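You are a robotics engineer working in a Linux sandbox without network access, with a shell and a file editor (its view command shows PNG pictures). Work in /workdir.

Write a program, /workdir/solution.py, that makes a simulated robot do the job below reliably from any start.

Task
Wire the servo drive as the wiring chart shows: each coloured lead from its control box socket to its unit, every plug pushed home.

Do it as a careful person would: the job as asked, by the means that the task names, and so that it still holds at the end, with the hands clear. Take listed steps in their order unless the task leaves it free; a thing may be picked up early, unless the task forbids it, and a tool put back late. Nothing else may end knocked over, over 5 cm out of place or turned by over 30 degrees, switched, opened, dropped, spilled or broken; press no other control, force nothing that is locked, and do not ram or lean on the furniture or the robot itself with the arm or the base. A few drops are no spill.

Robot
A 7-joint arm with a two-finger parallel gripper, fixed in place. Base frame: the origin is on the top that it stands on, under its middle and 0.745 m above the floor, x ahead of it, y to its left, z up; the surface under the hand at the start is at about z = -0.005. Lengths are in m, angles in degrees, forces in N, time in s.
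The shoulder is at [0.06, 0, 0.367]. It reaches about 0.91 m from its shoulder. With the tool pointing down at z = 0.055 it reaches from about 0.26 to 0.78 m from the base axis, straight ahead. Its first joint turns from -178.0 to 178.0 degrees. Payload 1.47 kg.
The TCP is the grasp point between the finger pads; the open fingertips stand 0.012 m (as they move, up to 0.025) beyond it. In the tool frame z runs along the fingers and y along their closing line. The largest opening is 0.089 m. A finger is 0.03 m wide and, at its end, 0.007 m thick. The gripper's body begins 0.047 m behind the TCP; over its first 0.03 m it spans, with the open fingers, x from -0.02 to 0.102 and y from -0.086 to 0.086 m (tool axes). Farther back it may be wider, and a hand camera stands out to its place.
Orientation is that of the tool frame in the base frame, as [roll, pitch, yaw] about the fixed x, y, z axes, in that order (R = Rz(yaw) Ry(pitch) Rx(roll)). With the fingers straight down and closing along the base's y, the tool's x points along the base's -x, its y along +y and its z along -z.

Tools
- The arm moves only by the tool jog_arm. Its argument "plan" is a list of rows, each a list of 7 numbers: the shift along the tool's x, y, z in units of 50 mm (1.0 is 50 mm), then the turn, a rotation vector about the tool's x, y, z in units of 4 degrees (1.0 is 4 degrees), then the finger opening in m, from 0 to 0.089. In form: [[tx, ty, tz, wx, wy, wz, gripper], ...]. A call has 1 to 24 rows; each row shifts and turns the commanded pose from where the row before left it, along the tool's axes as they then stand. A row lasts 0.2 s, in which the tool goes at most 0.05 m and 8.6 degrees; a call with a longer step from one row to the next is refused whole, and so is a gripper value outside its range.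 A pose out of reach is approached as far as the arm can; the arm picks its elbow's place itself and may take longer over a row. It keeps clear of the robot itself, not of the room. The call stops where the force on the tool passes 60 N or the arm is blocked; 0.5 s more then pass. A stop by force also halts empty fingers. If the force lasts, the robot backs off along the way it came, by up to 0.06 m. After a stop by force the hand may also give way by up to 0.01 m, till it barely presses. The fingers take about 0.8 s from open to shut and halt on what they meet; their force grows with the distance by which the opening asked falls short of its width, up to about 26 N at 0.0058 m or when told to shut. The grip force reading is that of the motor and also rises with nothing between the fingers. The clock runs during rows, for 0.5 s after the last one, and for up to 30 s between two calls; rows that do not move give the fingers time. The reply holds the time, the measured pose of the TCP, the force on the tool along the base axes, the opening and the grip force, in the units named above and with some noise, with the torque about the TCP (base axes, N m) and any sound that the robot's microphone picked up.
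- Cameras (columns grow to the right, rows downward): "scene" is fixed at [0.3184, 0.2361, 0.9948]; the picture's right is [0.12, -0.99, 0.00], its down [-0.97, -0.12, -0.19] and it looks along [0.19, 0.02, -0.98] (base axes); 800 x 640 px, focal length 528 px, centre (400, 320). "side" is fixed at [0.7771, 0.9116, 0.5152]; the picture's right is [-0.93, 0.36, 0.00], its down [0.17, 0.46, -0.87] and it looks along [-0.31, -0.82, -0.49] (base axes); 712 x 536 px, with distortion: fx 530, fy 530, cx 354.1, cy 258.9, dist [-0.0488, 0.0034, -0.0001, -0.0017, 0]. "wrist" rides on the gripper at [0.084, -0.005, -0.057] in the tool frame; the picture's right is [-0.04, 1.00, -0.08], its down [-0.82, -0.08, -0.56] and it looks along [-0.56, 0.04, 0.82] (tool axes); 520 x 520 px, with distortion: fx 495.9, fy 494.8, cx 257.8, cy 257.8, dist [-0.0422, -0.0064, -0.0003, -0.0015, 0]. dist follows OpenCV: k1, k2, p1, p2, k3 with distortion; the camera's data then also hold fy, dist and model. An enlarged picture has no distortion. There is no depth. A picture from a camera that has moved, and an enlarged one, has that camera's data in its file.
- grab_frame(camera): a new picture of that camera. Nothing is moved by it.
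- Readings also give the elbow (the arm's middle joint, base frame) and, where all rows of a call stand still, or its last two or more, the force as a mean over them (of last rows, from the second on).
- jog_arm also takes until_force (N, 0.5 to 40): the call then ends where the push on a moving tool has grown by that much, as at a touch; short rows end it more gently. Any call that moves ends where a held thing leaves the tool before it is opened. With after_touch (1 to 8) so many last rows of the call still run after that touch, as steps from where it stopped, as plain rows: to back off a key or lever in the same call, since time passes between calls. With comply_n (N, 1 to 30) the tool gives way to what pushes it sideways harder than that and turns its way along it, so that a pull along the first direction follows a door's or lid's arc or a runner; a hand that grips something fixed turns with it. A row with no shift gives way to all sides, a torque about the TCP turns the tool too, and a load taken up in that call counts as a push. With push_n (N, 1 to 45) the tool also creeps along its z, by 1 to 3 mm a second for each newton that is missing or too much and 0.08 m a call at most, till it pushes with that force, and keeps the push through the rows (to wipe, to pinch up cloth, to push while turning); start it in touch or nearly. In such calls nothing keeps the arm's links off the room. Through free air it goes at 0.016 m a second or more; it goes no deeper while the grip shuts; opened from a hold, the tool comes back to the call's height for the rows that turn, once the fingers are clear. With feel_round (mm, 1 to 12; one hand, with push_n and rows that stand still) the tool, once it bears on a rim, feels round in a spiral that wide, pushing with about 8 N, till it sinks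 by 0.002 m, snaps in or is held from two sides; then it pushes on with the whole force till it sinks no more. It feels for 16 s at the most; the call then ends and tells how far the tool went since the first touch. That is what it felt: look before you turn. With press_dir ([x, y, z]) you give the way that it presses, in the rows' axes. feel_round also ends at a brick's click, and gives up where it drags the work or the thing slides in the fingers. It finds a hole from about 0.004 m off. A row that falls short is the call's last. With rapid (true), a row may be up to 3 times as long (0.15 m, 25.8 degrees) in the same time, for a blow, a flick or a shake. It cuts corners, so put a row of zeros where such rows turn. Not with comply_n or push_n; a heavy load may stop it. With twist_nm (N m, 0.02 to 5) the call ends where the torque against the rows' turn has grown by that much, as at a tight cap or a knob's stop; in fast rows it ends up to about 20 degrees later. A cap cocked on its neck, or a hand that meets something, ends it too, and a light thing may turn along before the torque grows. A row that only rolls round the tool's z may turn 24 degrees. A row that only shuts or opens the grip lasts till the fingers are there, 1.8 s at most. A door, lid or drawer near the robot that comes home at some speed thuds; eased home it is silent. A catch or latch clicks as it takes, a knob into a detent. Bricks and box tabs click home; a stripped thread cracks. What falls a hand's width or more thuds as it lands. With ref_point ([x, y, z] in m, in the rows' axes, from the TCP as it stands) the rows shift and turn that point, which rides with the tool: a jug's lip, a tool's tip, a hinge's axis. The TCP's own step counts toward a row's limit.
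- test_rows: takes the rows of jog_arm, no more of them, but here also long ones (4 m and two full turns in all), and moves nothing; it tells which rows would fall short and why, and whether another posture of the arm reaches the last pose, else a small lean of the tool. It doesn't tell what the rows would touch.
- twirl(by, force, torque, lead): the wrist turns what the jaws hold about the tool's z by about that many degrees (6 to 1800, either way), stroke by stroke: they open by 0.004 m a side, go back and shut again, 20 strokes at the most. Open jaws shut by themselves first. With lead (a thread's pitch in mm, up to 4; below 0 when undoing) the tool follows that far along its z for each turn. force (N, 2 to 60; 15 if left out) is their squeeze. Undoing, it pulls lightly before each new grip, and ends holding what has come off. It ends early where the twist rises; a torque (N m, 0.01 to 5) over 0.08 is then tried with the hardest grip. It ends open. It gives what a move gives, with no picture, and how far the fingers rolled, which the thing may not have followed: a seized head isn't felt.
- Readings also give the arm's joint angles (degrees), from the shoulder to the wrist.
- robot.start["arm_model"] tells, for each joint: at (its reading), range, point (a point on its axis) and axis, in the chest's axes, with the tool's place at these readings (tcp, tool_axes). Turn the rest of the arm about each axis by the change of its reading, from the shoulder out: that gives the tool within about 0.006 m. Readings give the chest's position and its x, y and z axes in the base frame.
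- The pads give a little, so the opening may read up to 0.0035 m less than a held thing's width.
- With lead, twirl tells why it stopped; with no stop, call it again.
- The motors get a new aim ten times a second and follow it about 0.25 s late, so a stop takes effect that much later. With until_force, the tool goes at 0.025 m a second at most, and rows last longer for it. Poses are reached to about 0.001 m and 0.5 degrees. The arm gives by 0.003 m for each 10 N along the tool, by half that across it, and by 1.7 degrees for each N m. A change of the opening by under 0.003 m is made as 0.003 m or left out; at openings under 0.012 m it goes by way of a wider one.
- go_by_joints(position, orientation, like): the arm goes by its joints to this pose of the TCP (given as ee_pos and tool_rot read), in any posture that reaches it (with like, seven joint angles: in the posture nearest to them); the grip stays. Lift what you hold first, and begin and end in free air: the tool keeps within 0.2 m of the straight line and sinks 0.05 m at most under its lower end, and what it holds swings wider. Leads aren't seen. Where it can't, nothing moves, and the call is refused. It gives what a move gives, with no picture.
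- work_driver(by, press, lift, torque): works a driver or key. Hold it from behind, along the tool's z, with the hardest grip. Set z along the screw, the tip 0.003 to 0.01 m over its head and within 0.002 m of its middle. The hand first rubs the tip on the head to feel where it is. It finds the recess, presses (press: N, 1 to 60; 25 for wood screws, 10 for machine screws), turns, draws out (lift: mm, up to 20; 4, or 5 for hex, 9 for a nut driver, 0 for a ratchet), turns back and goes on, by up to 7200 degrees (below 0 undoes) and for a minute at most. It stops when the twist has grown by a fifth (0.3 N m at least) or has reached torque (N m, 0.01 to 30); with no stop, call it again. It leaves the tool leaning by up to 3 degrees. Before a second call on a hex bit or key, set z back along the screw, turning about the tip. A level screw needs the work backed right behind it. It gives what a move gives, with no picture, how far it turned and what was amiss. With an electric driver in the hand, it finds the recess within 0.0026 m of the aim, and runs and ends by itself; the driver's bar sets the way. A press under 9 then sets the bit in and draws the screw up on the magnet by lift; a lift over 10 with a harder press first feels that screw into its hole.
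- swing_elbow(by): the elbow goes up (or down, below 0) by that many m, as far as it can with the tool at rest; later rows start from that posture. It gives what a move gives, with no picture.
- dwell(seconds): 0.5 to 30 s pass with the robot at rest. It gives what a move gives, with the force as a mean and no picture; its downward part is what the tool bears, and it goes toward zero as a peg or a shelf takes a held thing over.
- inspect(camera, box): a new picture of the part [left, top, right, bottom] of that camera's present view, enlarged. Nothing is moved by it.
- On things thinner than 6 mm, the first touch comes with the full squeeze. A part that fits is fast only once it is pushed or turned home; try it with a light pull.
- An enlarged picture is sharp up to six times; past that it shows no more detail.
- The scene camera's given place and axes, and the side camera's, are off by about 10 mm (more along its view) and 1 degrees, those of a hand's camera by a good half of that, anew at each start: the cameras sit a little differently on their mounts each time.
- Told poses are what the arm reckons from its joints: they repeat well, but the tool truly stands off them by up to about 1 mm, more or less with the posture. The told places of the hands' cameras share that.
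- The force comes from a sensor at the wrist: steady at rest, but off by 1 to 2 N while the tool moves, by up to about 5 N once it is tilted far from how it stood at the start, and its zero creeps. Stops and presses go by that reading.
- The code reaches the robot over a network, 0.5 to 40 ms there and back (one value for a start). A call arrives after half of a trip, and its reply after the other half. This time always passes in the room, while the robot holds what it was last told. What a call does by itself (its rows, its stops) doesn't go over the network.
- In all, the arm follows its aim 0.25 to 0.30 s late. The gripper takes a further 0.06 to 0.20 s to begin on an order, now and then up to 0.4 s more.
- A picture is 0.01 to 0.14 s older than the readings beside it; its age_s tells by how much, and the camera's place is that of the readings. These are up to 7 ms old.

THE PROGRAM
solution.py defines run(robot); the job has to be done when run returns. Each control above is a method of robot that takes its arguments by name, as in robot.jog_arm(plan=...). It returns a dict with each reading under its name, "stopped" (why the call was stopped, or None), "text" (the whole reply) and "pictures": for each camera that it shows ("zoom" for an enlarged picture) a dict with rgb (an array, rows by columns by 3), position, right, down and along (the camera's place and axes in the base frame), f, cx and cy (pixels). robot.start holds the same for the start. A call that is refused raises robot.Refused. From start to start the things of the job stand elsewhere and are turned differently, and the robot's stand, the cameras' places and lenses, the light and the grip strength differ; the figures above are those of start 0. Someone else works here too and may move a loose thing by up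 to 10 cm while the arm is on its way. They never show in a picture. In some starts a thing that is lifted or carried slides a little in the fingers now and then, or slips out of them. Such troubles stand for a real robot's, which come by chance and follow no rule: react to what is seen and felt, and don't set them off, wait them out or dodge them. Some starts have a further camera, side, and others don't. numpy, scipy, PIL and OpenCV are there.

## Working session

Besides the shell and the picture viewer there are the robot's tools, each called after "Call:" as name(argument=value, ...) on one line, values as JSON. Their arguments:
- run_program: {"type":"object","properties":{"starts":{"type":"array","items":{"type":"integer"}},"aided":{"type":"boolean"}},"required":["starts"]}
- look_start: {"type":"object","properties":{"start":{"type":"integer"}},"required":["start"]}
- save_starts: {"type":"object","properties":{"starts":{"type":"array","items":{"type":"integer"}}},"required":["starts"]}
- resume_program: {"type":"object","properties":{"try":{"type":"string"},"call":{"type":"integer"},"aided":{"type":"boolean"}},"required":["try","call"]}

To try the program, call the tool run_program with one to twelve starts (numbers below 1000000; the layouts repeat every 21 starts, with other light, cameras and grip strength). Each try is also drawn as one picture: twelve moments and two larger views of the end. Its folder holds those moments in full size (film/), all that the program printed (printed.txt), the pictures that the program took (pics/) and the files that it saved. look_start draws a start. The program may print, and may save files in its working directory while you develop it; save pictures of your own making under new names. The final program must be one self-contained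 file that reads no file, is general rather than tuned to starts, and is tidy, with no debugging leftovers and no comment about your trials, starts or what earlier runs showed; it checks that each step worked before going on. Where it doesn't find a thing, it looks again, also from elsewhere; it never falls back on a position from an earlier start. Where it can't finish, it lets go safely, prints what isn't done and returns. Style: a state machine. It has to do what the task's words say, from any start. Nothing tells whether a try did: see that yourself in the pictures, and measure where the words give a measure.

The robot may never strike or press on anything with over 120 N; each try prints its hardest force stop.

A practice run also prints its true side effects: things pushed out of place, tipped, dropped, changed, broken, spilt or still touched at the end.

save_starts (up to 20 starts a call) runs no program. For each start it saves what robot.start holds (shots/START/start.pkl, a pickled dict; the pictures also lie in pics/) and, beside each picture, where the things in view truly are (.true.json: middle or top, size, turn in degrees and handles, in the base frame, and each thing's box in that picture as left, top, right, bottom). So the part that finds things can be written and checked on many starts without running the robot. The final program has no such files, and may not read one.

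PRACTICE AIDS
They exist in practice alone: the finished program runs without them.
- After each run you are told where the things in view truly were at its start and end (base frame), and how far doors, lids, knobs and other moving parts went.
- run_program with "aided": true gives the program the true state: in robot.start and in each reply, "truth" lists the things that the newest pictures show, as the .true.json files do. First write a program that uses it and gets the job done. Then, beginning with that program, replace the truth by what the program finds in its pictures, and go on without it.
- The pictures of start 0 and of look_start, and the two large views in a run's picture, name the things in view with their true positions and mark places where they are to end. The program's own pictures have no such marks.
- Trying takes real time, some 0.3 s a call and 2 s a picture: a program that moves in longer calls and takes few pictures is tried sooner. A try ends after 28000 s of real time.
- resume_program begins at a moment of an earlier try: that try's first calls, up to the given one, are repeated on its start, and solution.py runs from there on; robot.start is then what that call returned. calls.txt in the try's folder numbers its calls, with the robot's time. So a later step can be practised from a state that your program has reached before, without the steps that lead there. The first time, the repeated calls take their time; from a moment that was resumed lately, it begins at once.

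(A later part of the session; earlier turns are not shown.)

Call:
run_program(starts=[1,3,5,7,8,9,10,11], aided=true)

```text
start 1: the program ran to its end; ended at 1092 s after 562 calls; force stops 0; side effects: none; picture: runs/016_start1/film.png
truly, at the start (base frame, m): red lead middle [0.221, -0.541, -0.002]; red plug middle [0.324, -0.445, 0.004], turned -64.0 degrees; red plug middle [0.318, -0.588, 0.004], turned -72.0 degrees; blue lead middle [0.237, -0.255, -0.002]; blue plug middle [0.308, -0.164, 0.004], turned -53.0 degrees; blue plug middle [0.35, -0.245, 0.004], turned -61.0 degrees; green lead middle [0.192, -0.436, -0.002]; green plug middle [0.251, -0.352, 0.004], turned -52.0 degrees; green plug middle [0.282, -0.375, 0.004], turned -34.0 degrees; yellow lead middle [0.195, -0.67, -0.002]; yellow plug middle [0.297, -0.684, 0.004], turned -135.0 degrees; yellow plug middle [0.271, -0.765, 0.004], turned -117.0 degrees
truly, at the end (base frame, m): red lead middle [0.26, -0.274, 0.025]; red plug middle [0.359, -0.174, 0.039], turned -95.0 degrees; red plug middle [0.345, -0.393, 0.04], turned -94.0 degrees; blue lead middle [0.247, -0.352, 0.017]; blue plug middle [0.351, -0.289, 0.04], turned -94.0 degrees; blue plug middle [0.341, -0.437, 0.039], turned -94.0 degrees; green lead middle [0.253, -0.607, 0.018]; green plug middle [0.339, -0.48, 0.04], turned -93.0 degrees; green plug middle [0.322, -0.743, 0.04], turned -95.0 degrees; yellow lead middle [0.231, -0.571, 0.018]; yellow plug middle [0.336, -0.523, 0.04], turned -94.0 degrees; yellow plug middle [0.33, -0.628, 0.04], turned -94.0 degrees; wiring chart middle [0.539, -0.578, 0.21], turned -89.0 degrees
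cal [ 6.3  7.5 -0.5  2.9  9.9  2. ] 44 [ -65.   -21.7   21.7   65.  -285.1 -170.1  170.   284.9]
no snap 144 green 2
push again 148 green 2
183 approach: the lead is not where it was, or can't be gripped
All four leads are wired.

start 3: the program ran to its end; ended at 939 s after 493 calls; force stops 0; side effects: none; picture: runs/016_start3/film.png
truly, at the start (base frame, m): red lead middle [0.234, -0.528, 0.003]; red plug middle [0.337, -0.466, 0.007], turned -87.0 degrees; red plug middle [0.341, -0.585, 0.007], turned -90.0 degrees; blue lead middle [0.221, -0.239, 0.001]; blue plug middle [0.318, -0.158, 0.007], turned -92.0 degrees; blue plug middle [0.319, -0.351, 0.007], turned -120.0 degrees; green lead middle [0.216, -0.48, 0.003]; green plug middle [0.32, -0.425, 0.007], turned -100.0 degrees; green plug middle [0.314, -0.563, 0.007], turned -97.0 degrees; yellow lead middle [0.145, -0.552, 0.004]; yellow plug middle [0.249, -0.502, 0.008], turned -107.0 degrees; yellow plug middle [0.236, -0.662, 0.007], turned -119.0 degrees; wiring chart middle [0.583, -0.422, 0.218], turned -91.0 degrees
truly, at the end (base frame, m): red lead middle [0.291, -0.249, 0.027]; red plug middle [0.387, -0.146, 0.044], turned -92.0 degrees; red plug middle [0.379, -0.364, 0.044], turned -92.0 degrees; blue lead middle [0.281, -0.332, 0.02]; blue plug middle [0.383, -0.26, 0.043], turned -92.0 degrees; blue plug middle [0.377, -0.408, 0.044], turned -92.0 degrees; green lead middle [0.289, -0.583, 0.033]; green plug middle [0.375, -0.452, 0.044], turned -92.0 degrees; green plug middle [0.366, -0.715, 0.044], turned -93.0 degrees; yellow lead middle [0.27, -0.552, 0.021]; yellow plug middle [0.374, -0.496, 0.044], turned -92.0 degrees; yellow plug middle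 [0.37, -0.6, 0.044], turned -92.0 degrees; wiring chart middle [0.583, -0.422, 0.218], turned -91.0 degrees
cal [-4.7 -1.  -2.8 -7.4 -3.5  6.3] 44 [ -65.8  -22.    21.9   65.9 -284.9 -169.9  169.9  284.8]
no snap 118 blue 5
push again 122 blue 5
All four leads are wired.

start 5: the program ran to its end; ended at 932 s after 482 calls; force stops 0; side effects: none; picture: runs/016_start5/film.png
truly, at the start (base frame, m): red lead middle [0.244, -0.536, -0.006]; red plug middle [0.337, -0.459, -0.001], turned -80.0 degrees; red plug middle [0.358, -0.577, -0.001], turned -80.0 degrees; blue lead middle [0.239, -0.204, -0.006]; blue plug middle [0.302, -0.129, -0.001], turned -48.0 degrees; blue plug middle [0.352, -0.171, -0.001], turned -54.0 degrees; green lead middle [0.259, -0.313, -0.005]; green plug middle [0.345, -0.265, -0.001], turned -105.0 degrees; green plug middle [0.378, -0.381, -0.001], turned -101.0 degrees; yellow lead middle [0.259, -0.587, -0.005]; yellow plug middle [0.347, -0.52, -0.001], turned -93.0 degrees; yellow plug middle [0.378, -0.656, -0.001], turned -100.0 degrees
truly, at the end (base frame, m): red lead middle [0.315, -0.251, 0.017]; red plug middle [0.398, -0.133, 0.035], turned -84.0 degrees; red plug middle [0.416, -0.351, 0.036], turned -86.0 degrees; blue lead middle [0.313, -0.319, 0.012]; blue plug middle [0.408, -0.247, 0.035], turned -85.0 degrees; blue plug middle [0.418, -0.394, 0.036], turned -86.0 degrees; green lead middle [0.352, -0.575, 0.025]; green plug middle [0.423, -0.438, 0.035], turned -86.0 degrees; green plug middle [0.444, -0.7, 0.035], turned -86.0 degrees; yellow lead middle [0.328, -0.544, 0.014]; yellow plug middle [0.425, -0.481, 0.036], turned -86.0 degrees; yellow plug middle [0.434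, -0.585, 0.036], turned -86.0 degrees; wiring chart middle [0.626, -0.467, 0.206], turned -85.0 degrees
cal [ 0.3  0.5 -2.6 12.5  3.5 -7.6] 42 [ -65.4  -21.8   21.8   65.3 -284.8 -169.9  170.1  284.9]
no snap 82 blue 1
no snap 115 blue 5
push again 119 blue 5
All four leads are wired.

start 7: the program ran to its end; ended at 1116 s after 608 calls; force stops 0; side effects: none; picture: runs/016_start7/film.png
truly, at the start (base frame, m): red lead middle [0.22, -0.475, -0.007]; red plug middle [0.322, -0.444, -0.002], turned -124.0 degrees; red plug middle [0.305, -0.576, -0.002], turned -99.0 degrees; blue lead middle [0.21, -0.134, -0.007]; blue plug middle [0.312, -0.152, -0.002], turned -140.0 degrees; blue plug middle [0.273, -0.238, -0.002], turned -120.0 degrees; green lead middle [0.245, -0.46, -0.006]; green plug middle [0.319, -0.352, -0.002], turned -63.0 degrees; green plug middle [0.366, -0.536, -0.002], turned -101.0 degrees; yellow lead middle [0.195, -0.592, -0.007]; yellow plug middle [0.312, -0.63, -0.002], turned -120.0 degrees; yellow plug middle [0.248, -0.669, -0.002], turned -109.0 degrees; wiring chart middle [0.601, -0.442, 0.182], turned -91.0 degrees
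truly, at the end (base frame, m): red lead middle [0.291, -0.23, 0.016]; red plug middle [0.381, -0.119, 0.033], turned -90.0 degrees; red plug middle [0.382, -0.341, 0.033], turned -90.0 degrees; blue lead middle [0.284, -0.306, 0.011]; blue plug middle [0.382, -0.233, 0.033], turned -91.0 degrees; blue plug middle [0.383, -0.383, 0.033], turned -90.0 degrees; green lead middle [0.303, -0.556, 0.021]; green plug middle [0.383, -0.424, 0.033], turned -90.0 degrees; green plug middle [0.385, -0.688, 0.033], turned -91.0 degrees; yellow lead middle [0.283, -0.518, 0.011]; yellow plug middle [0.384, -0.466, 0.033], turned -90.0 degrees; yellow plug middle [0.384, -0.574, 0.033], turned -90.0 degrees; binding reel middle [0.619, 0.066, 0.003], turned -68.0 degrees; wiring chart middle [0.601, -0.442, 0.182], turned -91.0 degrees
cal [ -1.   -1.9   0.2 -11.1  16.3  -1.4] 44 [ -62.4  -20.8   20.8   62.4 -284.7 -170.   170.1  284.8]
no snap 121 blue 5
push again 125 blue 5
476 review: the arm fell short
489 review: the arm fell short
502 review: the arm fell short
515 review: the arm fell short
528 review: the arm fell short
541 review: the arm fell short
554 review: the arm fell short
567 review: the arm fell short
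580 review: the arm fell short
593 review: the arm fell short
606 review: the arm fell short
All four leads are wired.

start 8: the program ran to its end; ended at 1099 s after 555 calls; force stops 0; side effects: none; picture: runs/016_start8/film.png
truly, at the start (base frame, m): red lead middle [0.489, 0.174, 0.0]; red plug middle [0.587, 0.101, 0.004], turned -155.0 degrees; red plug middle [0.479, 0.059, 0.004], turned -159.0 degrees; blue lead middle [0.653, 0.274, -0.001]; blue plug middle [0.773, 0.276, 0.004], turned -119.0 degrees; blue plug middle [0.717, 0.173, 0.004], turned -118.0 degrees; green lead middle [0.533, 0.158, -0.001]; green plug middle [0.664, 0.165, 0.004], turned -116.0 degrees; green plug middle [0.582, 0.051, 0.004], turned -117.0 degrees; yellow lead middle [0.304, -0.185, -0.001]; yellow plug middle [0.431, -0.152, 0.004], turned -98.0 degrees; yellow plug middle [0.377, -0.275, 0.004], turned -104.0 degrees
truly, at the end (base frame, m): red lead middle [0.688, 0.163, 0.019]; red plug middle [0.831, 0.164, 0.04], turned -140.0 degrees; red plug middle [0.661, 0.024, 0.04], turned -141.0 degrees; blue lead middle [0.623, 0.123, 0.018]; blue plug middle [0.742, 0.092, 0.04], turned -141.0 degrees; blue plug middle [0.627, -0.003, 0.04], turned -141.0 degrees; green lead middle [0.442, -0.049, 0.032]; green plug middle [0.594, -0.03, 0.04], turned -140.0 degrees; green plug middle [0.39, -0.197, 0.04], turned -141.0 degrees; yellow lead middle [0.456, -0.014, 0.022]; yellow plug middle [0.479, -0.124, 0.04], turned 40.0 degrees; yellow plug middle [0.561, -0.058, 0.04], turned 40.0 degrees; wiring chart middle [0.754, -0.137, 0.212], turned -140.0 degrees
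cal [-0.   8.3 -7.1 -0.1  1.8  4.9] 44 [ -64.2  -21.4   21.4   64.3 -284.7 -170.1  170.4  284.9]
no snap 145 red 0
push again 149 red 0
All four leads are wired.

start 9: the program ran to its end; ended at 834 s after 483 calls; force stops 0; side effects: none; picture: runs/016_start9/film.png
truly, at the start (base frame, m): red lead middle [0.094, -0.406, -0.005]; red plug middle [0.18, -0.368, -0.001], turned -122.0 degrees; red plug middle [0.205, -0.491, -0.001], turned -109.0 degrees; blue lead middle [0.117, -0.176, -0.006]; blue plug middle [0.23, -0.135, -0.001], turned -94.0 degrees; blue plug middle [0.212, -0.23, -0.001], turned -91.0 degrees; green lead middle [0.026, -0.349, -0.006]; green plug middle [0.133, -0.279, -0.001], turned -85.0 degrees; green plug middle [0.121, -0.385, -0.001], turned -68.0 degrees; yellow lead middle [0.01, -0.635, -0.006]; yellow plug middle [0.112, -0.602, -0.001], turned -93.0 degrees; yellow plug middle [0.114, -0.699, -0.001], turned -112.0 degrees; wiring chart middle [0.454, -0.455, 0.203], turned -97.0 degrees
truly, at the end (base frame, m): red lead middle [0.176, -0.294, 0.012]; red plug middle [0.276, -0.194, 0.035], turned -97.0 degrees; red plug middle [0.252, -0.414, 0.034], turned -96.0 degrees; blue lead middle [0.117, -0.176, -0.006]; blue plug middle [0.23, -0.135, -0.001], turned -94.0 degrees; blue plug middle [0.212, -0.23, -0.001], turned -91.0 degrees; green lead middle [0.146, -0.62, 0.024]; green plug middle [0.241, -0.497, 0.035], turned -96.0 degrees; green plug middle [0.212, -0.759, 0.035], turned -98.0 degrees; yellow lead middle [0.131, -0.581, 0.013]; yellow plug middle [0.237, -0.539, 0.035], turned -97.0 degrees; yellow plug middle [0.225, -0.645, 0.034], turned -97.0 degrees; wiring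 chart middle [0.454, -0.455, 0.203], turned -97.0 degrees
cal [ 1.3 -3.1  7.  -1.5 -3.6  0.4] 44 [ -63.   -21.    21.    63.  -284.5 -169.6  169.8  284.9]
no snap 135 yellow 3
push again 139 yellow 3
368 survey: no lead is seen that can be gripped
380 approach: the lead is not where it was, or can't be gripped
392 survey: no lead is seen that can be gripped
403 survey: no lead is seen that can be gripped
417 approach: the lead is not where it was, or can't be gripped
433 approach: the lead is not where it was, or can't be gripped
447 survey: no lead is seen that can be gripped
459 survey: no lead is seen that can be gripped
471 survey: no lead is seen that can be gripped
Not done: blue not wired.

start 10: the program ran to its end; ended at 1144 s after 552 calls; force stops 0; side effects: none; picture: runs/016_start10/film.png
truly, at the start (base frame, m): red lead middle [0.672, 0.214, 0.001]; red plug middle [0.609, 0.317, 0.007], turned 2.0 degrees; red plug middle [0.728, 0.321, 0.007], turned 2.0 degrees; blue lead middle [0.306, 0.077, 0.001]; blue plug middle [0.183, 0.103, 0.007], turned 44.0 degrees; blue plug middle [0.292, 0.207, 0.007], turned 40.0 degrees; green lead middle [0.464, 0.126, 0.001]; green plug middle [0.392, 0.21, 0.007], turned 12.0 degrees; green plug middle [0.472, 0.242, 0.007], turned 14.0 degrees; yellow lead middle [0.804, -0.005, 0.001]; yellow plug middle [0.686, 0.048, 0.007], turned 50.0 degrees; yellow plug middle [0.838, 0.127, 0.007], turned 9.0 degrees; wiring chart middle [0.535, 0.482, 0.202], turned -2.0 degrees; binding reel middle [0.069, 0.558, 0.011], turned -12.0 degrees
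truly, at the end (base frame, m): red lead middle [0.315, 0.209, 0.028]; red plug middle [0.213, 0.308, 0.044], turned -5.0 degrees; red plug middle [0.432, 0.293, 0.043], turned -4.0 degrees; blue lead middle [0.394, 0.196, 0.02]; blue plug middle [0.328, 0.3, 0.043], turned -3.0 degrees; blue plug middle [0.476, 0.291, 0.043], turned -4.0 degrees; green lead middle [0.646, 0.198, 0.023]; green plug middle [0.52, 0.287, 0.043], turned -3.0 degrees; green plug middle [0.781, 0.269, 0.043], turned -5.0 degrees; yellow lead middle [0.605, 0.179, 0.021]; yellow plug middle [0.563, 0.284, 0.042], turned -5.0 degrees; yellow plug middle [0.667, 0.277, 0.043], turned -4.0 degrees; wiring chart middle [0.535, 0.482, 0.202], turned -2.0 degrees
cal [ 1.6 -2.8 -0.6 10.5  3.1  1.1] 44 [ -65.8  -22.    22.    65.9 -284.7 -169.7  170.1  285.1]
no snap 142 blue 5
push again 146 blue 5
All four leads are wired.

start 11: the program ran to its end; ended at 1005 s after 507 calls; force stops 0; side effects: none; picture: runs/016_start11/film.png
truly, at the start (base frame, m): red lead middle [0.435, 0.075, 0.002]; red plug middle [0.527, 0.05, 0.006], turned -177.0 degrees; red plug middle [0.444, -0.068, 0.006], turned -144.0 degrees; blue lead middle [0.648, 0.373, 0.0]; blue plug middle [0.739, 0.309, 0.006], turned -157.0 degrees; blue plug middle [0.65, 0.249, 0.006], turned -154.0 degrees; green lead middle [0.561, 0.167, 0.0]; green plug middle [0.666, 0.123, 0.006], turned -143.0 degrees; green plug middle [0.582, 0.041, 0.006], turned -148.0 degrees; yellow lead middle [0.367, 0.051, 0.0]; yellow plug middle [0.455, -0.039, 0.006], turned -149.0 degrees; yellow plug middle [0.354, -0.049, 0.006], turned -137.0 degrees; wiring chart middle [0.723, -0.153, 0.193], turned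 -141.0 degrees
truly, at the end (base frame, m): red lead middle [0.688, 0.193, 0.023]; red plug middle [0.829, 0.196, 0.042], turned -138.0 degrees; red plug middle [0.665, 0.051, 0.042], turned -139.0 degrees; blue lead middle [0.621, 0.146, 0.02]; blue plug middle [0.743, 0.12, 0.043], turned -138.0 degrees; blue plug middle [0.632, 0.023, 0.043], turned -139.0 degrees; green lead middle [0.447, -0.03, 0.028]; green plug middle [0.599, -0.006, 0.043], turned -138.0 degrees; green plug middle [0.401, -0.179, 0.043], turned -139.0 degrees; yellow lead middle [0.467, 0.012, 0.018]; yellow plug middle [0.566, -0.035, 0.042], turned -138.0 degrees; yellow plug middle [0.488, -0.104, 0.042], turned -138.0 degrees; wiring chart middle [0.723, -0.153, 0.193], turned -141.0 degrees
cal [ 0.4 -2.1 -9.1  3.5  9.4  4.4] 44 [ -65.7  -21.9   21.9   65.7 -284.9 -169.8  170.1  284.9]
no snap 168 blue 1
push again 172 blue 1
All four leads are wired.
```

```bash
cd /workdir && wc -l src/*.py && cat src/a_base.py src/b_arm.py
```

```text
  194 src/a_base.py
  114 src/b_arm.py
   81 src/c_row.py
   62 src/d_room.py
   60 src/dev.py
  218 src/e_leads.py
   61 src/f_chart.py
  253 src/g_plan.py
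  444 src/h_job.py
 1487 total
"""Wires the servo drive as its chart shows.

A state machine (class Job) finds the row of units, measures the sockets, reads the chart and then takes one plug
after the other to its socket. Lengths are in m, angles in degrees, forces in N.
"""
from collections import Counter
from dataclasses import dataclass, replace
from functools import cache
from itertools import product

import cv2
import numpy as np
from scipy import ndimage
from scipy.optimize import least_squares, linear_sum_assignment
from scipy.spatial.distance import cdist
from scipy.spatial.transform import Rotation

UP = np.array([0.0, 0.0, 1.0])
COLOURS = ("red", "yellow", "green", "blue")

# The hand.
WIDE = 0.089                # full opening
TIP = 0.025                 # nearly shut fingertips beyond the TCP
PINCH = 0.018               # opening round a cable
LEAN, UNIT_LEAN = 4.0, 12.0     # the hand leans back from a plug's pin, which keeps its body off the tall units

# Rough shapes of the things; places and exact sizes are measured.
SOCKET_HEIGHT = 0.042
SOCKET_RADIUS = 0.0047
SOCKET_PITCH = 0.042
BOX_HEIGHT = 0.088
UNIT_DEPTH = 0.07
UNIT_PLACES = (-0.28, -0.17, 0.17, 0.28)
PLUG_RADIUS = 0.008
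BODY, PIN, BOOT = 0.029, 0.012, 0.009       # lengths of a plug's coloured body, its pin and its black boot
BOOT_RADIUS, CABLE_RADIUS = 0.0045, 0.002
CABLE_LENGTH = 0.345
SPREAD = 0.04               # how far to either side the plugs of a lead hang when it is held by its middle

TOW = 5.0                   # the most that a lead is pulled with, which leaves its other plug in its socket
HOME = 0.0025               # a plug that is seen to stand off its socket by more is not home
MOST_TROUBLES = 12


class Trouble(Exception):
    """A step did not work."""


# ---------------------------------------------------------------------------------------------------- geometry

def toward(heading):
    return np.array([np.cos(np.radians(heading)), np.sin(np.radians(heading)), 0.0])


def heading_of(vector):
    return float(np.degrees(np.arctan2(vector[1], vector[0])))


def wrap(angle):
    return (angle + 180.0) % 360.0 - 180.0


def norm(vector):
    return np.linalg.norm(vector, axis=-1)


def gap(points, others):
    """The least distance, seen from above, between two sets of points."""
    return cdist(np.atleast_2d(points)[:, :2], np.atleast_2d(others)[:, :2]).min(initial=np.inf)


def lengths_along(line):
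    return np.r_[0, np.cumsum(norm(np.diff(line, axis=0)))]


def corners(low, high):
    return np.array(list(product(*zip(low, high))))


@dataclass(frozen=True)
class Frame:
    """Level axes at a place: to the right, ahead along the heading, and up."""
    origin: np.ndarray
    heading: float

    @property
    def axes(self):
        return np.array([toward(self.heading - 90), toward(self.heading), UP])

    def world(self, local):
        return self.origin + np.asarray(local, float) @ self.axes

    def local(self, world):
        return (np.asarray(world, float) - self.origin) @ self.axes.T


@dataclass(frozen=True)
class Pose:
    """A pose of the TCP. The camera looks along the heading, which is not wrapped, so that it tells the wrist's turn.
    With lean the fingers point ahead, with roll to the left."""
    at: np.ndarray
    heading: float
    lean: float = 0.0
    roll: float = 0.0

    @property
    def axes(self):
        turn = Rotation.from_euler("ZXY", [self.heading, self.roll, -self.lean], degrees=True)
        return turn.as_matrix() * [-1, 1, -1]

    @staticmethod
    def of(reading, near_heading):
        axes = Rotation.from_euler("xyz", reading["tool_rot"], degrees=True).as_matrix()
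        heading, roll, pitch = Rotation.from_matrix(axes * [-1, 1, -1]).as_euler("ZXY", degrees=True)
        return Pose(np.array(reading["ee_pos"], float), near_heading + wrap(heading - near_heading), -pitch, roll)

    def world(self, local):
        return self.at + np.asarray(local, float) @ self.axes.T

    def local(self, world):
        return (np.asarray(world, float) - self.at) @ self.axes

    def shifted(self, shift):
        return replace(self, at=self.at + shift)

    def backed(self, distance):
        return self.shifted(-distance * self.axes[:, 2])

    def placing(self, local, world):
        """The pose of the same attitude that has a point of the tool at a place."""
        return self.shifted(world - self.world(local))

    def blend(self, other, share):
        return Pose(*(a + share * (b - a) for a, b in zip(vars(self).values(), vars(other).values())))


class View:
    """A picture with its camera. The error is a shift and a turn of the camera, in its own axes."""

    def __init__(self, picture, error=np.zeros(6)):
        told = np.array([picture["right"], picture["down"], picture["along"]], float)
        self.picture = picture
        self.rgb = np.ascontiguousarray(picture["rgb"], np.uint8)
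        self.eye = np.array(picture["position"], float) + error[:3] @ told
        self.axes = Rotation.from_rotvec(error[3:]).as_matrix() @ told
        self.focal = np.array([picture["f"], picture.get("fy", picture["f"])], float)
        self.centre = np.array([picture["cx"], picture["cy"]], float) - 0.5
        self.dist = np.array(picture.get("dist", np.zeros(5)), float)

    def project(self, points):
        seen = (np.asarray(points, float) - self.eye) @ self.axes.T
        x, y = np.moveaxis(seen[..., :2] / np.maximum(seen[..., 2:], 0.01), -1, 0)
        k1, k2, p1, p2, k3 = self.dist
        rr = np.minimum(x * x + y * y, 1.0)
        radial = 1 + rr * (k1 + rr * (k2 + rr * k3)) + 2 * (p1 * y + p2 * x)
        return np.stack([x * radial + p2 * rr, y * radial + p1 * rr], -1) * self.focal + self.centre

    def shows(self, points, border=2):
        pixels = self.project(points)
        return np.all((pixels >= border) & (pixels < np.array(self.rgb.shape[1::-1]) - 1 - border), -1)

    def sample(self, points, image=None):
        """The picture, or an image of its size, at a two-dimensional array of places."""
        pixels = self.project(points).astype(np.float32)
        image = self.rgb if image is None else image
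        return cv2.remap(image, pixels, None, cv2.INTER_LINEAR, borderMode=cv2.BORDER_REPLICATE)

    def marks(self, points, mask):
        return (self.sample(points, mask.astype(np.float32)) > 0.5) & self.shows(points)

    def covered(self, solids):
        """The mask of the pixels that convex solids, each given by its corners, cover."""
        mask = np.zeros(self.rgb.shape[:2], np.uint8)
        for solid in solids:
            if ((solid - self.eye) @ self.axes[2]).max() > 0.02:
                cv2.fillConvexPoly(mask, cv2.convexHull(self.project(solid).round().astype(np.int32)), 1)
        return mask > 0


def grid(origin, across, down, width, height, step):
    """Places on a plane round the origin, as the rows and columns of an image."""
    columns = np.arange(-round(width / step / 2), round(width / step / 2) + 1) * step
    rows = np.arange(-round(height / step / 2), round(height / step / 2) + 1) * step
    return origin + columns[None, :, None] * across + rows[:, None, None] * down


def peak(score):
    return np.unravel_index(np.argmax(score), score.shape)


def correlate(image, kernel):
    return cv2.filter2D(image.astype(np.float32), -1, kernel.astype(np.float32), borderType=cv2.BORDER_REPLICATE)


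# ----------------------------------------------------------------------------------------------------- the arm

class Arm:
    """Moves the tool through poses and keeps track of the commanded one."""

    def __init__(self, robot):
        self.robot = robot
        self.reading = start = robot.start
        model = start["arm_model"]
        joints = np.array(model["point"], float)
        self.shoulder = np.array(start["chest position"], float) + joints[1]
        self.stretch = norm(joints[3] - joints[1]) + norm(joints[5] - joints[3])
        wrist = (joints[5] - model["tcp"]) @ Pose.of(start, 0.0).axes
        self.wrist_back, self.wrist_aside = -wrist[2], norm(wrist[:2])
        self.aim = Pose.of(start, 180 + self.azimuth(start["ee_pos"]) - start["joint angles"][6])
        self.opening = WIDE
        self.camera_error = np.zeros(6)
        self.first_pose = self.aim
        self.sounds = ""

    @property
    def pose(self):
        return Pose.of(self.reading, self.aim.heading)

    @property
    def load(self):
        """The force on the tool and the torque about the TCP."""
        return np.array([self.reading.get("mean force", self.reading["contact_force"]), self.reading["torque"]], float)

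    @property
    def width(self):
        return self.reading["grip_width"]

    @property
    def twisted(self):
        angles = self.reading["joint angles"]
        return abs(angles[2]) > 45 or abs(angles[4]) > 60

    def azimuth(self, place):
        return heading_of(place - self.shoulder)

    def wrist(self, pose):
        return pose.backed(self.wrist_back).at

    def wrist_turn(self, pose):
        """The last joint's angle at this pose with the elbow up."""
        return 180 + self.azimuth(self.wrist(pose)) - pose.heading

    def reaches(self, pose, spare=0.012):
        flange = pose.local(self.shoulder) + [0, 0, self.wrist_back]
        distance = np.hypot(norm(flange[:2]) - self.wrist_aside, flange[2])
        nearest = gap([pose.at, self.wrist(pose)], self.shoulder)
        return distance < self.stretch - spare and nearest > 0.23 + spare and abs(self.wrist_turn(pose)) < 180

    def looking_at(self, target, distance, attitude):
        """The pose of that attitude which has the target in the middle of the hand camera's picture."""
        view = View(self.robot.start["pictures"]["wrist"], self.camera_error)
        return attitude.placing(self.first_pose.local(view.eye + distance * view.axes[2]), target)

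    def look(self):
        return View(self.robot.grab_frame(camera="wrist")["pictures"]["wrist"], self.camera_error)

    def steps(self, poses, step, turn):
        """Poses along the way and the rows that lead to them."""
        way, rows, last = [], [], self.aim
        for pose in poses:
            angle = norm([pose.heading - last.heading, pose.lean - last.lean, pose.roll - last.roll])
            count = int(max(1, np.ceil(norm(pose.at - last.at) / step), np.ceil(angle / turn)))
            way += [last.blend(pose, (i + 1) / count) for i in range(count)]
            last = pose
        for before, after in zip([self.aim] + way, way):
            spin = Rotation.from_matrix(before.axes.T @ after.axes).as_rotvec(degrees=True)
            rows.append([*(before.local(after.at) / 0.05).tolist(), *(spin / 4).tolist(), self.opening])
        return way, rows

    def can_follow(self, *poses):
        return "would fall short" not in self.robot.test_rows(plan=self.steps(poses, 0.1, 25)[1][:24])["text"]

    def move(self, *poses, step=0.04, turn=6.0, settle=0, **options):
        """Goes through the poses; False where the arm was stopped or fell short."""
        way, rows = self.steps(poses + poses[-1:] * settle, step, turn)
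        for first in range(0, len(rows), 24):
            self.reading = self.robot.jog_arm(plan=rows[first:first + 24], **options)
            self.sounds += str(self.reading.get("heard", ""))
            self.aim = way[first:first + 24][-1]
            if self.reading["stopped"] or "out of reach" in self.reading["text"]:
                self.aim = self.pose
                return False
        return True

    def go(self, *poses, **options):
        if not self.move(*poses, **options):
            raise Trouble("the arm was stopped" if self.reading["stopped"] else "the arm fell short")

    def go_exactly(self, pose, **options):
        """Goes to a pose and then makes up for what the arm stays behind it."""
        self.go(pose, settle=2, **options)
        for _ in range(3):
            miss = pose.at - self.pose.at
            if 0.0006 < norm(miss) and norm(self.aim.at + miss - pose.at) < 0.004:
                self.go(self.aim.shifted(0.7 * miss), settle=2)

    def swing_to(self, pose):
        """Goes to a pose by the joints and ends with the elbow up and the arm untwisted."""
        like = [self.azimuth(pose.at), 0, 0, 120, 0, 60, self.wrist_turn(pose)]
        orientation = Rotation.from_matrix(pose.axes).as_euler("xyz", degrees=True)
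        self.reading = self.robot.go_by_joints(position=pose.at.tolist(), orientation=orientation.tolist(), like=like)
        self.aim = Pose.of(self.reading, 180 + like[0] - self.reading["joint angles"][6])

    def grip(self, opening):
        self.opening = float(opening)
        self.move(self.aim, settle=2)
```

```bash
cd /workdir && cat src/g_plan.py
```

```text
# ------------------------------------------------------------------------------------------------- what to do

@dataclass(frozen=True)
class Move:
    """The hand grips a lead and takes it by its cable along a way, or by a plug into a socket.
    The homes are the poses that have the plug home, the best one first."""
    colour: str
    grip: Pose
    opening: float
    cost: float
    way: tuple = ()
    plug: Plug = None
    socket: int = None
    homes: tuple = ()


class Planner:
    """Finds the next move for the leads as they lie on the table.

    The leads are wired one after the other, and of each the end that is farther from the robot goes first. The other
    plug then swings out to the robot's side, where the wrist can turn it back without twisting the cable. A lead
    that lies badly for this, or would catch on another one, is first taken by its cable and laid out anew.
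    """

    def __init__(self, job, table):
        self.job, self.table = job, table
        self.arm, self.row, self.room, self.near = job.arm, job.row, job.room, job.near
        self.loops = [self.loop(colour) for colour in job.wiring if not job.open_sockets(colour)]

    def loop(self, colour):
        """The box that a lead takes up once it is wired."""
        left, right = sorted(self.row.local(self.job.sockets[socket])[0] for socket in self.job.wiring[colour])
        depth = BODY + BOOT + (CABLE_LENGTH - 0.57 * (right - left)) / 2
        return self.row, (left, -depth, -1), (right, 0, 1)

    def anchor(self, socket):
        """The place on the table under the tail of the plug in a socket."""
        return self.row.world([self.row.local(self.job.sockets[socket])[0], -BODY - BOOT, 0])

    def others(self, colour):
        return self.table.points([other for other in COLOURS if other != colour])

    def fits(self, pose, opening):
        return self.arm.reaches(pose) and self.room.clearance([pose], opening) > 0.0025

    def awkward(self, place):
        """By how much a place is too near to the robot or too far from it to be handy."""
        distance = gap(place, self.arm.shoulder)
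        return max(0.0, 0.3 - distance, distance - 0.65)

    def hand_at(self, place, attitude, height, opening=0.0, ahead=0.0):
        """The pose that has the place between the fingers, ahead of their middle, and their tips at a height."""
        pose = attitude.placing([-ahead, 0, TIP], place)
        lowest = min(pose.world(corners(*box))[:, 2].min() for box in finger_boxes(opening)[:2])
        return pose.shifted(pose.axes[:, 2] * (self.room.table + height - lowest) / pose.axes[2, 2])

    @staticmethod
    def in_jaws(points, pose, half_width):
        local = pose.local(points)
        return bool(np.any((abs(local[:, 0]) < 0.0175) & (abs(local[:, 1]) < half_width)))

    # Plugging in.

    def homes(self, plug, grip, socket):
        """The poses that have the gripped plug home. Little roll and a wrist at an easy distance are best."""
        front = grip.local(plug.frame.origin + plug.length / 2 * toward(grip.heading))
        poses = [Pose(grip.at, self.row.heading, grip.lean, roll).placing(front, self.job.sockets[socket])
                 for roll in range(-55, 56, 5)]
        poses.sort(key=lambda pose: abs(pose.roll) + 100 * abs(gap(self.arm.wrist(pose), self.arm.shoulder) - 0.5))
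        return tuple(pose for pose in poses if self.arm.reaches(pose, 0.016) and self.fits(pose, 0.022))

    def plug_in(self, plug, socket):
        """The best move that takes this plug to this socket, or None."""
        outward = self.near * (60 if socket == self.job.wiring[plug.colour][0] else -90)
        heading = self.row.heading + outward + wrap(plug.frame.heading - self.row.heading - outward)
        plugs = np.reshape([other.outline() for other in self.table.plugs if other is not plug], (-1, 3))
        cables = self.others(plug.colour)
        least_lean = LEAN if socket < 4 else UNIT_LEAN
        moves = []
        for skew, lean, roll in product((0, -8, 8, -16, 16), (least_lean, least_lean + 7), (0, -7, 7)):
            cost = abs(skew) / 8 + (lean - least_lean) / 5 + abs(roll) / 3
            opening = 0.024 + 0.0005 * abs(skew)
            attitude = Pose(plug.frame.origin, heading + skew, lean, roll)
            grip = self.hand_at(plug.frame.origin, attitude, 0.0007, opening, 0.009)
            if self.in_jaws(cables, grip, opening / 2 + 0.008):
                grip, cost = self.hand_at(plug.frame.origin, attitude, 0.004, opening, 0.009), cost + 12
            if not self.in_jaws(plugs, grip, opening / 2 + 0.012):
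                moves.append(Move(plug.colour, grip, opening, cost, plug=plug, socket=socket))
        for move in sorted(moves, key=lambda move: move.cost):
            homes = self.fits(move.grip, move.opening) and self.homes(plug, move.grip, socket)
            if homes:
                return replace(move, homes=homes)
        return None

    def first_end(self, colour):
        """The move that plugs in the first end of a loose lead, if the lead lies well for that."""
        plugs, line = self.table.loose(colour), self.table.line(colour)
        if len(plugs) < 2 or distance_to(self.loops, self.table.points([colour])).min() < 0.005:
            return None
        plugs.sort(key=lambda plug: gap(plug.tail, line[0]))
        bend = wrap(np.diff([heading_of(step) for step in np.diff(line, axis=0)])).sum()
        plain = abs(bend) < 270 and lengths_along(line)[-1] > 0.93 * CABLE_LENGTH and gap(plugs[1].tail, line[-1]) < 0.02
        if not plain and self.job.layings[colour] < 2:
            return None
        ring = np.array([plugs[0].frame.origin, *line, plugs[1].frame.origin])
        first, second = plugs if self.near * np.cross(ring, np.roll(ring, -1, 0))[:, 2].sum() > 0 else plugs[::-1]
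        socket = self.job.wiring[colour][0]
        offset = second.frame.origin - self.anchor(socket)
        dragged = max(0.0, norm(offset) - CABLE_LENGTH)
        trail = second.frame.origin - np.linspace(0, dragged, 12)[:, None] * offset / norm(offset)
        if (self.near * offset @ self.row.axes[0] < 0.02 or distance_to(self.loops, trail).min() < 0.03
                or dragged > 0.03 and gap(trail, self.others(colour)) < 0.02):
            return None
        return self.plug_in(first, socket)

    def second_end(self, colour):
        """The move that plugs in the loose end of a half-wired lead, if that end is free."""
        for plug in self.table.loose(colour):
            if distance_to(self.loops, plug.outline()).min() > 0 or self.job.laid == colour:
                return self.plug_in(plug, *self.job.open_sockets(colour))
        return None

    # Laying out anew.

    def pinch_pose(self, place, direction, near_heading):
        """The pose that pinches a stretch of cable, with the wrist turned to near that heading."""
        middle = 180 + self.arm.azimuth(place)
        headings = [middle + wrap(heading_of(way * direction) - middle) for way in (1, -1)]
        heading = min(headings, key=lambda heading: abs(heading - near_heading) + 1000 * (abs(heading - middle) > 165))
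        return self.hand_at(place, Pose(place, heading), 0.0005)

    def pinch(self, colour, line, wanted, near_heading):
        """A free pinch near the wanted length along the line, elsewhere at each try, and its length along it."""
        things = np.concatenate([self.others(colour)] + [plug.outline() for plug in self.table.loose(colour)])
        lengths = lengths_along(line)
        wanted += (0.0, 0.025, -0.025, 0.05, 0.09)[self.job.layings[colour] % 5]
        pinches = []
        for i in range(1, len(line) - 1):
            pose = self.pinch_pose(line[i], line[i - 1] - line[i + 1], near_heading)
            nearby = np.concatenate([things, line[abs(lengths - lengths[i]) > 0.045]])
            crowding = sum(self.in_jaws(nearby, pose, width) for width in (0.017, 0.022, 0.03))
            if crowding < 3 and self.fits(pose, PINCH):
                cost = abs(lengths[i] - wanted) + 0.02 * crowding + 2 * self.awkward(line[i])
                pinches.append((cost, pose, lengths[i]))
        return min(pinches, key=lambda pinch: pinch[0], default=(None, None, None))[1:]

    def free_place(self, colour):
        """Where the middle between a loose lead's plugs is best laid, in the row's axes."""
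        others, anchor = self.others(colour), self.anchor(self.job.wiring[colour][0])

        def cost(middle):
            first, second, bight = self.row.world(middle + np.array([[-self.near * SPREAD, 0, 0],
                                                                    [self.near * SPREAD, 0, 0], [0, -0.16, 0]]))
            blocked = sum(map(self.awkward, (first, second, bight)))
            blocked += distance_to(self.loops, np.linspace(first, second, 5)).min() < 0.05
            blocked += max(0, 0.07 - self.near * (second - anchor) @ self.row.axes[0])
            crowded = sum(max(0, 0.055 - gap(plug, others)) for plug in (first, second))
            return 10 * blocked + 3 * crowded + max(0, gap(second, anchor) - CABLE_LENGTH) + 0.1 * gap(first, anchor)

        return np.array(min(product(np.arange(-0.24, 0.25, 0.02), np.arange(-0.28, -0.09, 0.02), [0]), key=cost))

    def lay_lead(self, colour):
        """Draws a loose lead out by its middle, lifts it clear and lays it down with its plugs toward the row."""
        line = self.table.line(colour)
        across = self.row.heading - 90 * self.near
        grip, length = self.pinch(colour, line, CABLE_LENGTH / 2, across)
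        if not grip:
            return None

        def hand(local, heading, height):
            places = self.row.world(local + np.arange(-15, 16)[:, None] * [0.02, 0, 0])
            place = min(places, key=lambda place: 10 * self.awkward(place) + gap(place, self.row.world(local)))
            return self.hand_at(place, Pose(place, heading), height)

        hanging = max(length, CABLE_LENGTH - length) + 0.06
        ends = self.row.local(line[[0, -1]]) * [1, 1, 0]
        trapped = distance_to(self.loops, self.table.points([colour])).min() < 0.03
        back = max(0.0, ends[:, 1].max() - (-0.24 if trapped else -0.09))
        drawn = self.row.local(grip.at) - [0, back, 0]
        drawn[1] = max(drawn[1], -0.45)
        over_ends = ends.mean(0) - [0, back + 0.03, 0]
        middle = self.free_place(colour)
        way = [hand(drawn, grip.heading, 0.01), hand(over_ends, grip.heading, hanging)]
        way += [hand(middle + [0, ahead, 0], across, height) for ahead, height in
                ((0.04, hanging), (0.04, 0.17), (-0.08, 0.09), (-0.16, 0.004))]
        return Move(colour, grip, PINCH, 10 + 50 * abs(length - CABLE_LENGTH / 2), tuple(way))

    def lay_end(self, colour):
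        """Draws the loose end of a half-wired lead out along its cable, lifts it and lays it on a free place."""
        line, others = self.table.line(colour), self.others(colour)
        if len(line) < 3:
            return None
        far, near = self.job.wiring[colour]
        anchor, side = (self.anchor(far), self.near) if far in self.job.seated else (self.anchor(near), -self.near)
        tails = [plug.tail for plug in self.table.loose(colour)]
        line = min(line, line[::-1], key=lambda line: gap(line[0], tails) if tails else gap(line[-1], anchor))
        outward = self.row.heading - 90 * side
        heading = outward + wrap(heading_of(line[0] - line[:6][-1]) - outward)
        grip, length = self.pinch(colour, line, 0.025, heading)
        if not grip:
            return None

        def laid(angle, radius):
            """The cost and the pose for laying the end in that direction and at that distance from the anchor."""
            bearing = self.row.heading - side * angle
            place = anchor + min(radius, 0.85 * (CABLE_LENGTH - length)) * toward(bearing)
            turned = bearing + side * (CABLE_LENGTH - radius) * 450
            plug = place + (length + 0.025) * toward(turned)
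            pose = self.hand_at(place, Pose(place, turned + 180 * round((grip.heading - heading) / 180)), 0.006)
            blocked = self.awkward(plug) + max(0, 0.04 - distance_to(self.loops + self.room.bodies, plug))
            crowded = max(0, 0.05 - gap(plug, others)) + max(0, 0.04 - gap(place, grip.at))
            return 100 * (not self.fits(pose, PINCH)) + 10 * blocked + 3 * crowded + abs(angle - 140) / 5000, pose

        choices = [laid(angle, radius) for angle in range(105, 200, 10) for radius in (0.16, 0.21, 0.26)]
        goal = min(choices, key=lambda choice: choice[0])[1]
        inward = toward(heading_of(anchor - 0.05 * self.row.axes[1] - grip.at))
        drawn = grip.shifted(0.05 * inward + 0.01 * UP)
        if not self.fits(drawn, PINCH):
            drawn = grip.backed(0.01)
        over_goal = goal.shifted(0.2 * (anchor - goal.at) + 0.1 * UP)
        return Move(colour, grip, PINCH, 10, (drawn, drawn.backed(0.09), over_goal, goal))

    # The choice.

    def moves(self, colour):
        """The moves for this lead, with what speaks against them as cost."""
        job = self.job
        begun = len(job.open_sockets(colour)) == 1
        plugging, laying = (self.second_end, self.lay_end) if begun else (self.first_end, self.lay_lead)
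        loose = [other for other in COLOURS if other != colour and job.open_sockets(other)]
        cost = -100 * begun - 50 * (job.laid == colour)
        cost += 30 * any(self.table.lies_on(other, colour) for other in loose)
        cost += 6 * sum(distance_to([self.loop(colour)], self.table.points([other])).min(initial=1) < 0.005
                        for other in loose)
        extras = 7 * job.pluggings[colour], 8 * job.layings[colour]
        return [replace(move, cost=move.cost + cost + extra)
                for move, extra in zip((plugging(colour), laying(colour)), extras) if move]

    def choose(self):
        moves = [move for colour in self.job.wiring if self.job.open_sockets(colour) for move in self.moves(colour)]
        self.job.robot.note('MOVES', [(m.colour, m.socket, round(m.cost, 1)) for m in moves])
        return min(moves, key=lambda move: move.cost, default=None)

    def refine(self, move):
        """The move with its grip set by a close look at the table; None where the lead is no longer there."""
        if move.plug:
            plugs = [plug for plug in self.table.loose(move.colour) if gap(plug.tail, move.plug.tail) < 0.02]
            return self.plug_in(plugs[0], move.socket) if plugs else None
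        stretch = self.table.stretch_at(move.colour, move.grip.at, 0.02)
        grip = stretch and self.pinch_pose(*stretch, move.grip.heading)
        return replace(move, grip=grip) if grip and self.fits(grip, PINCH) else None
```

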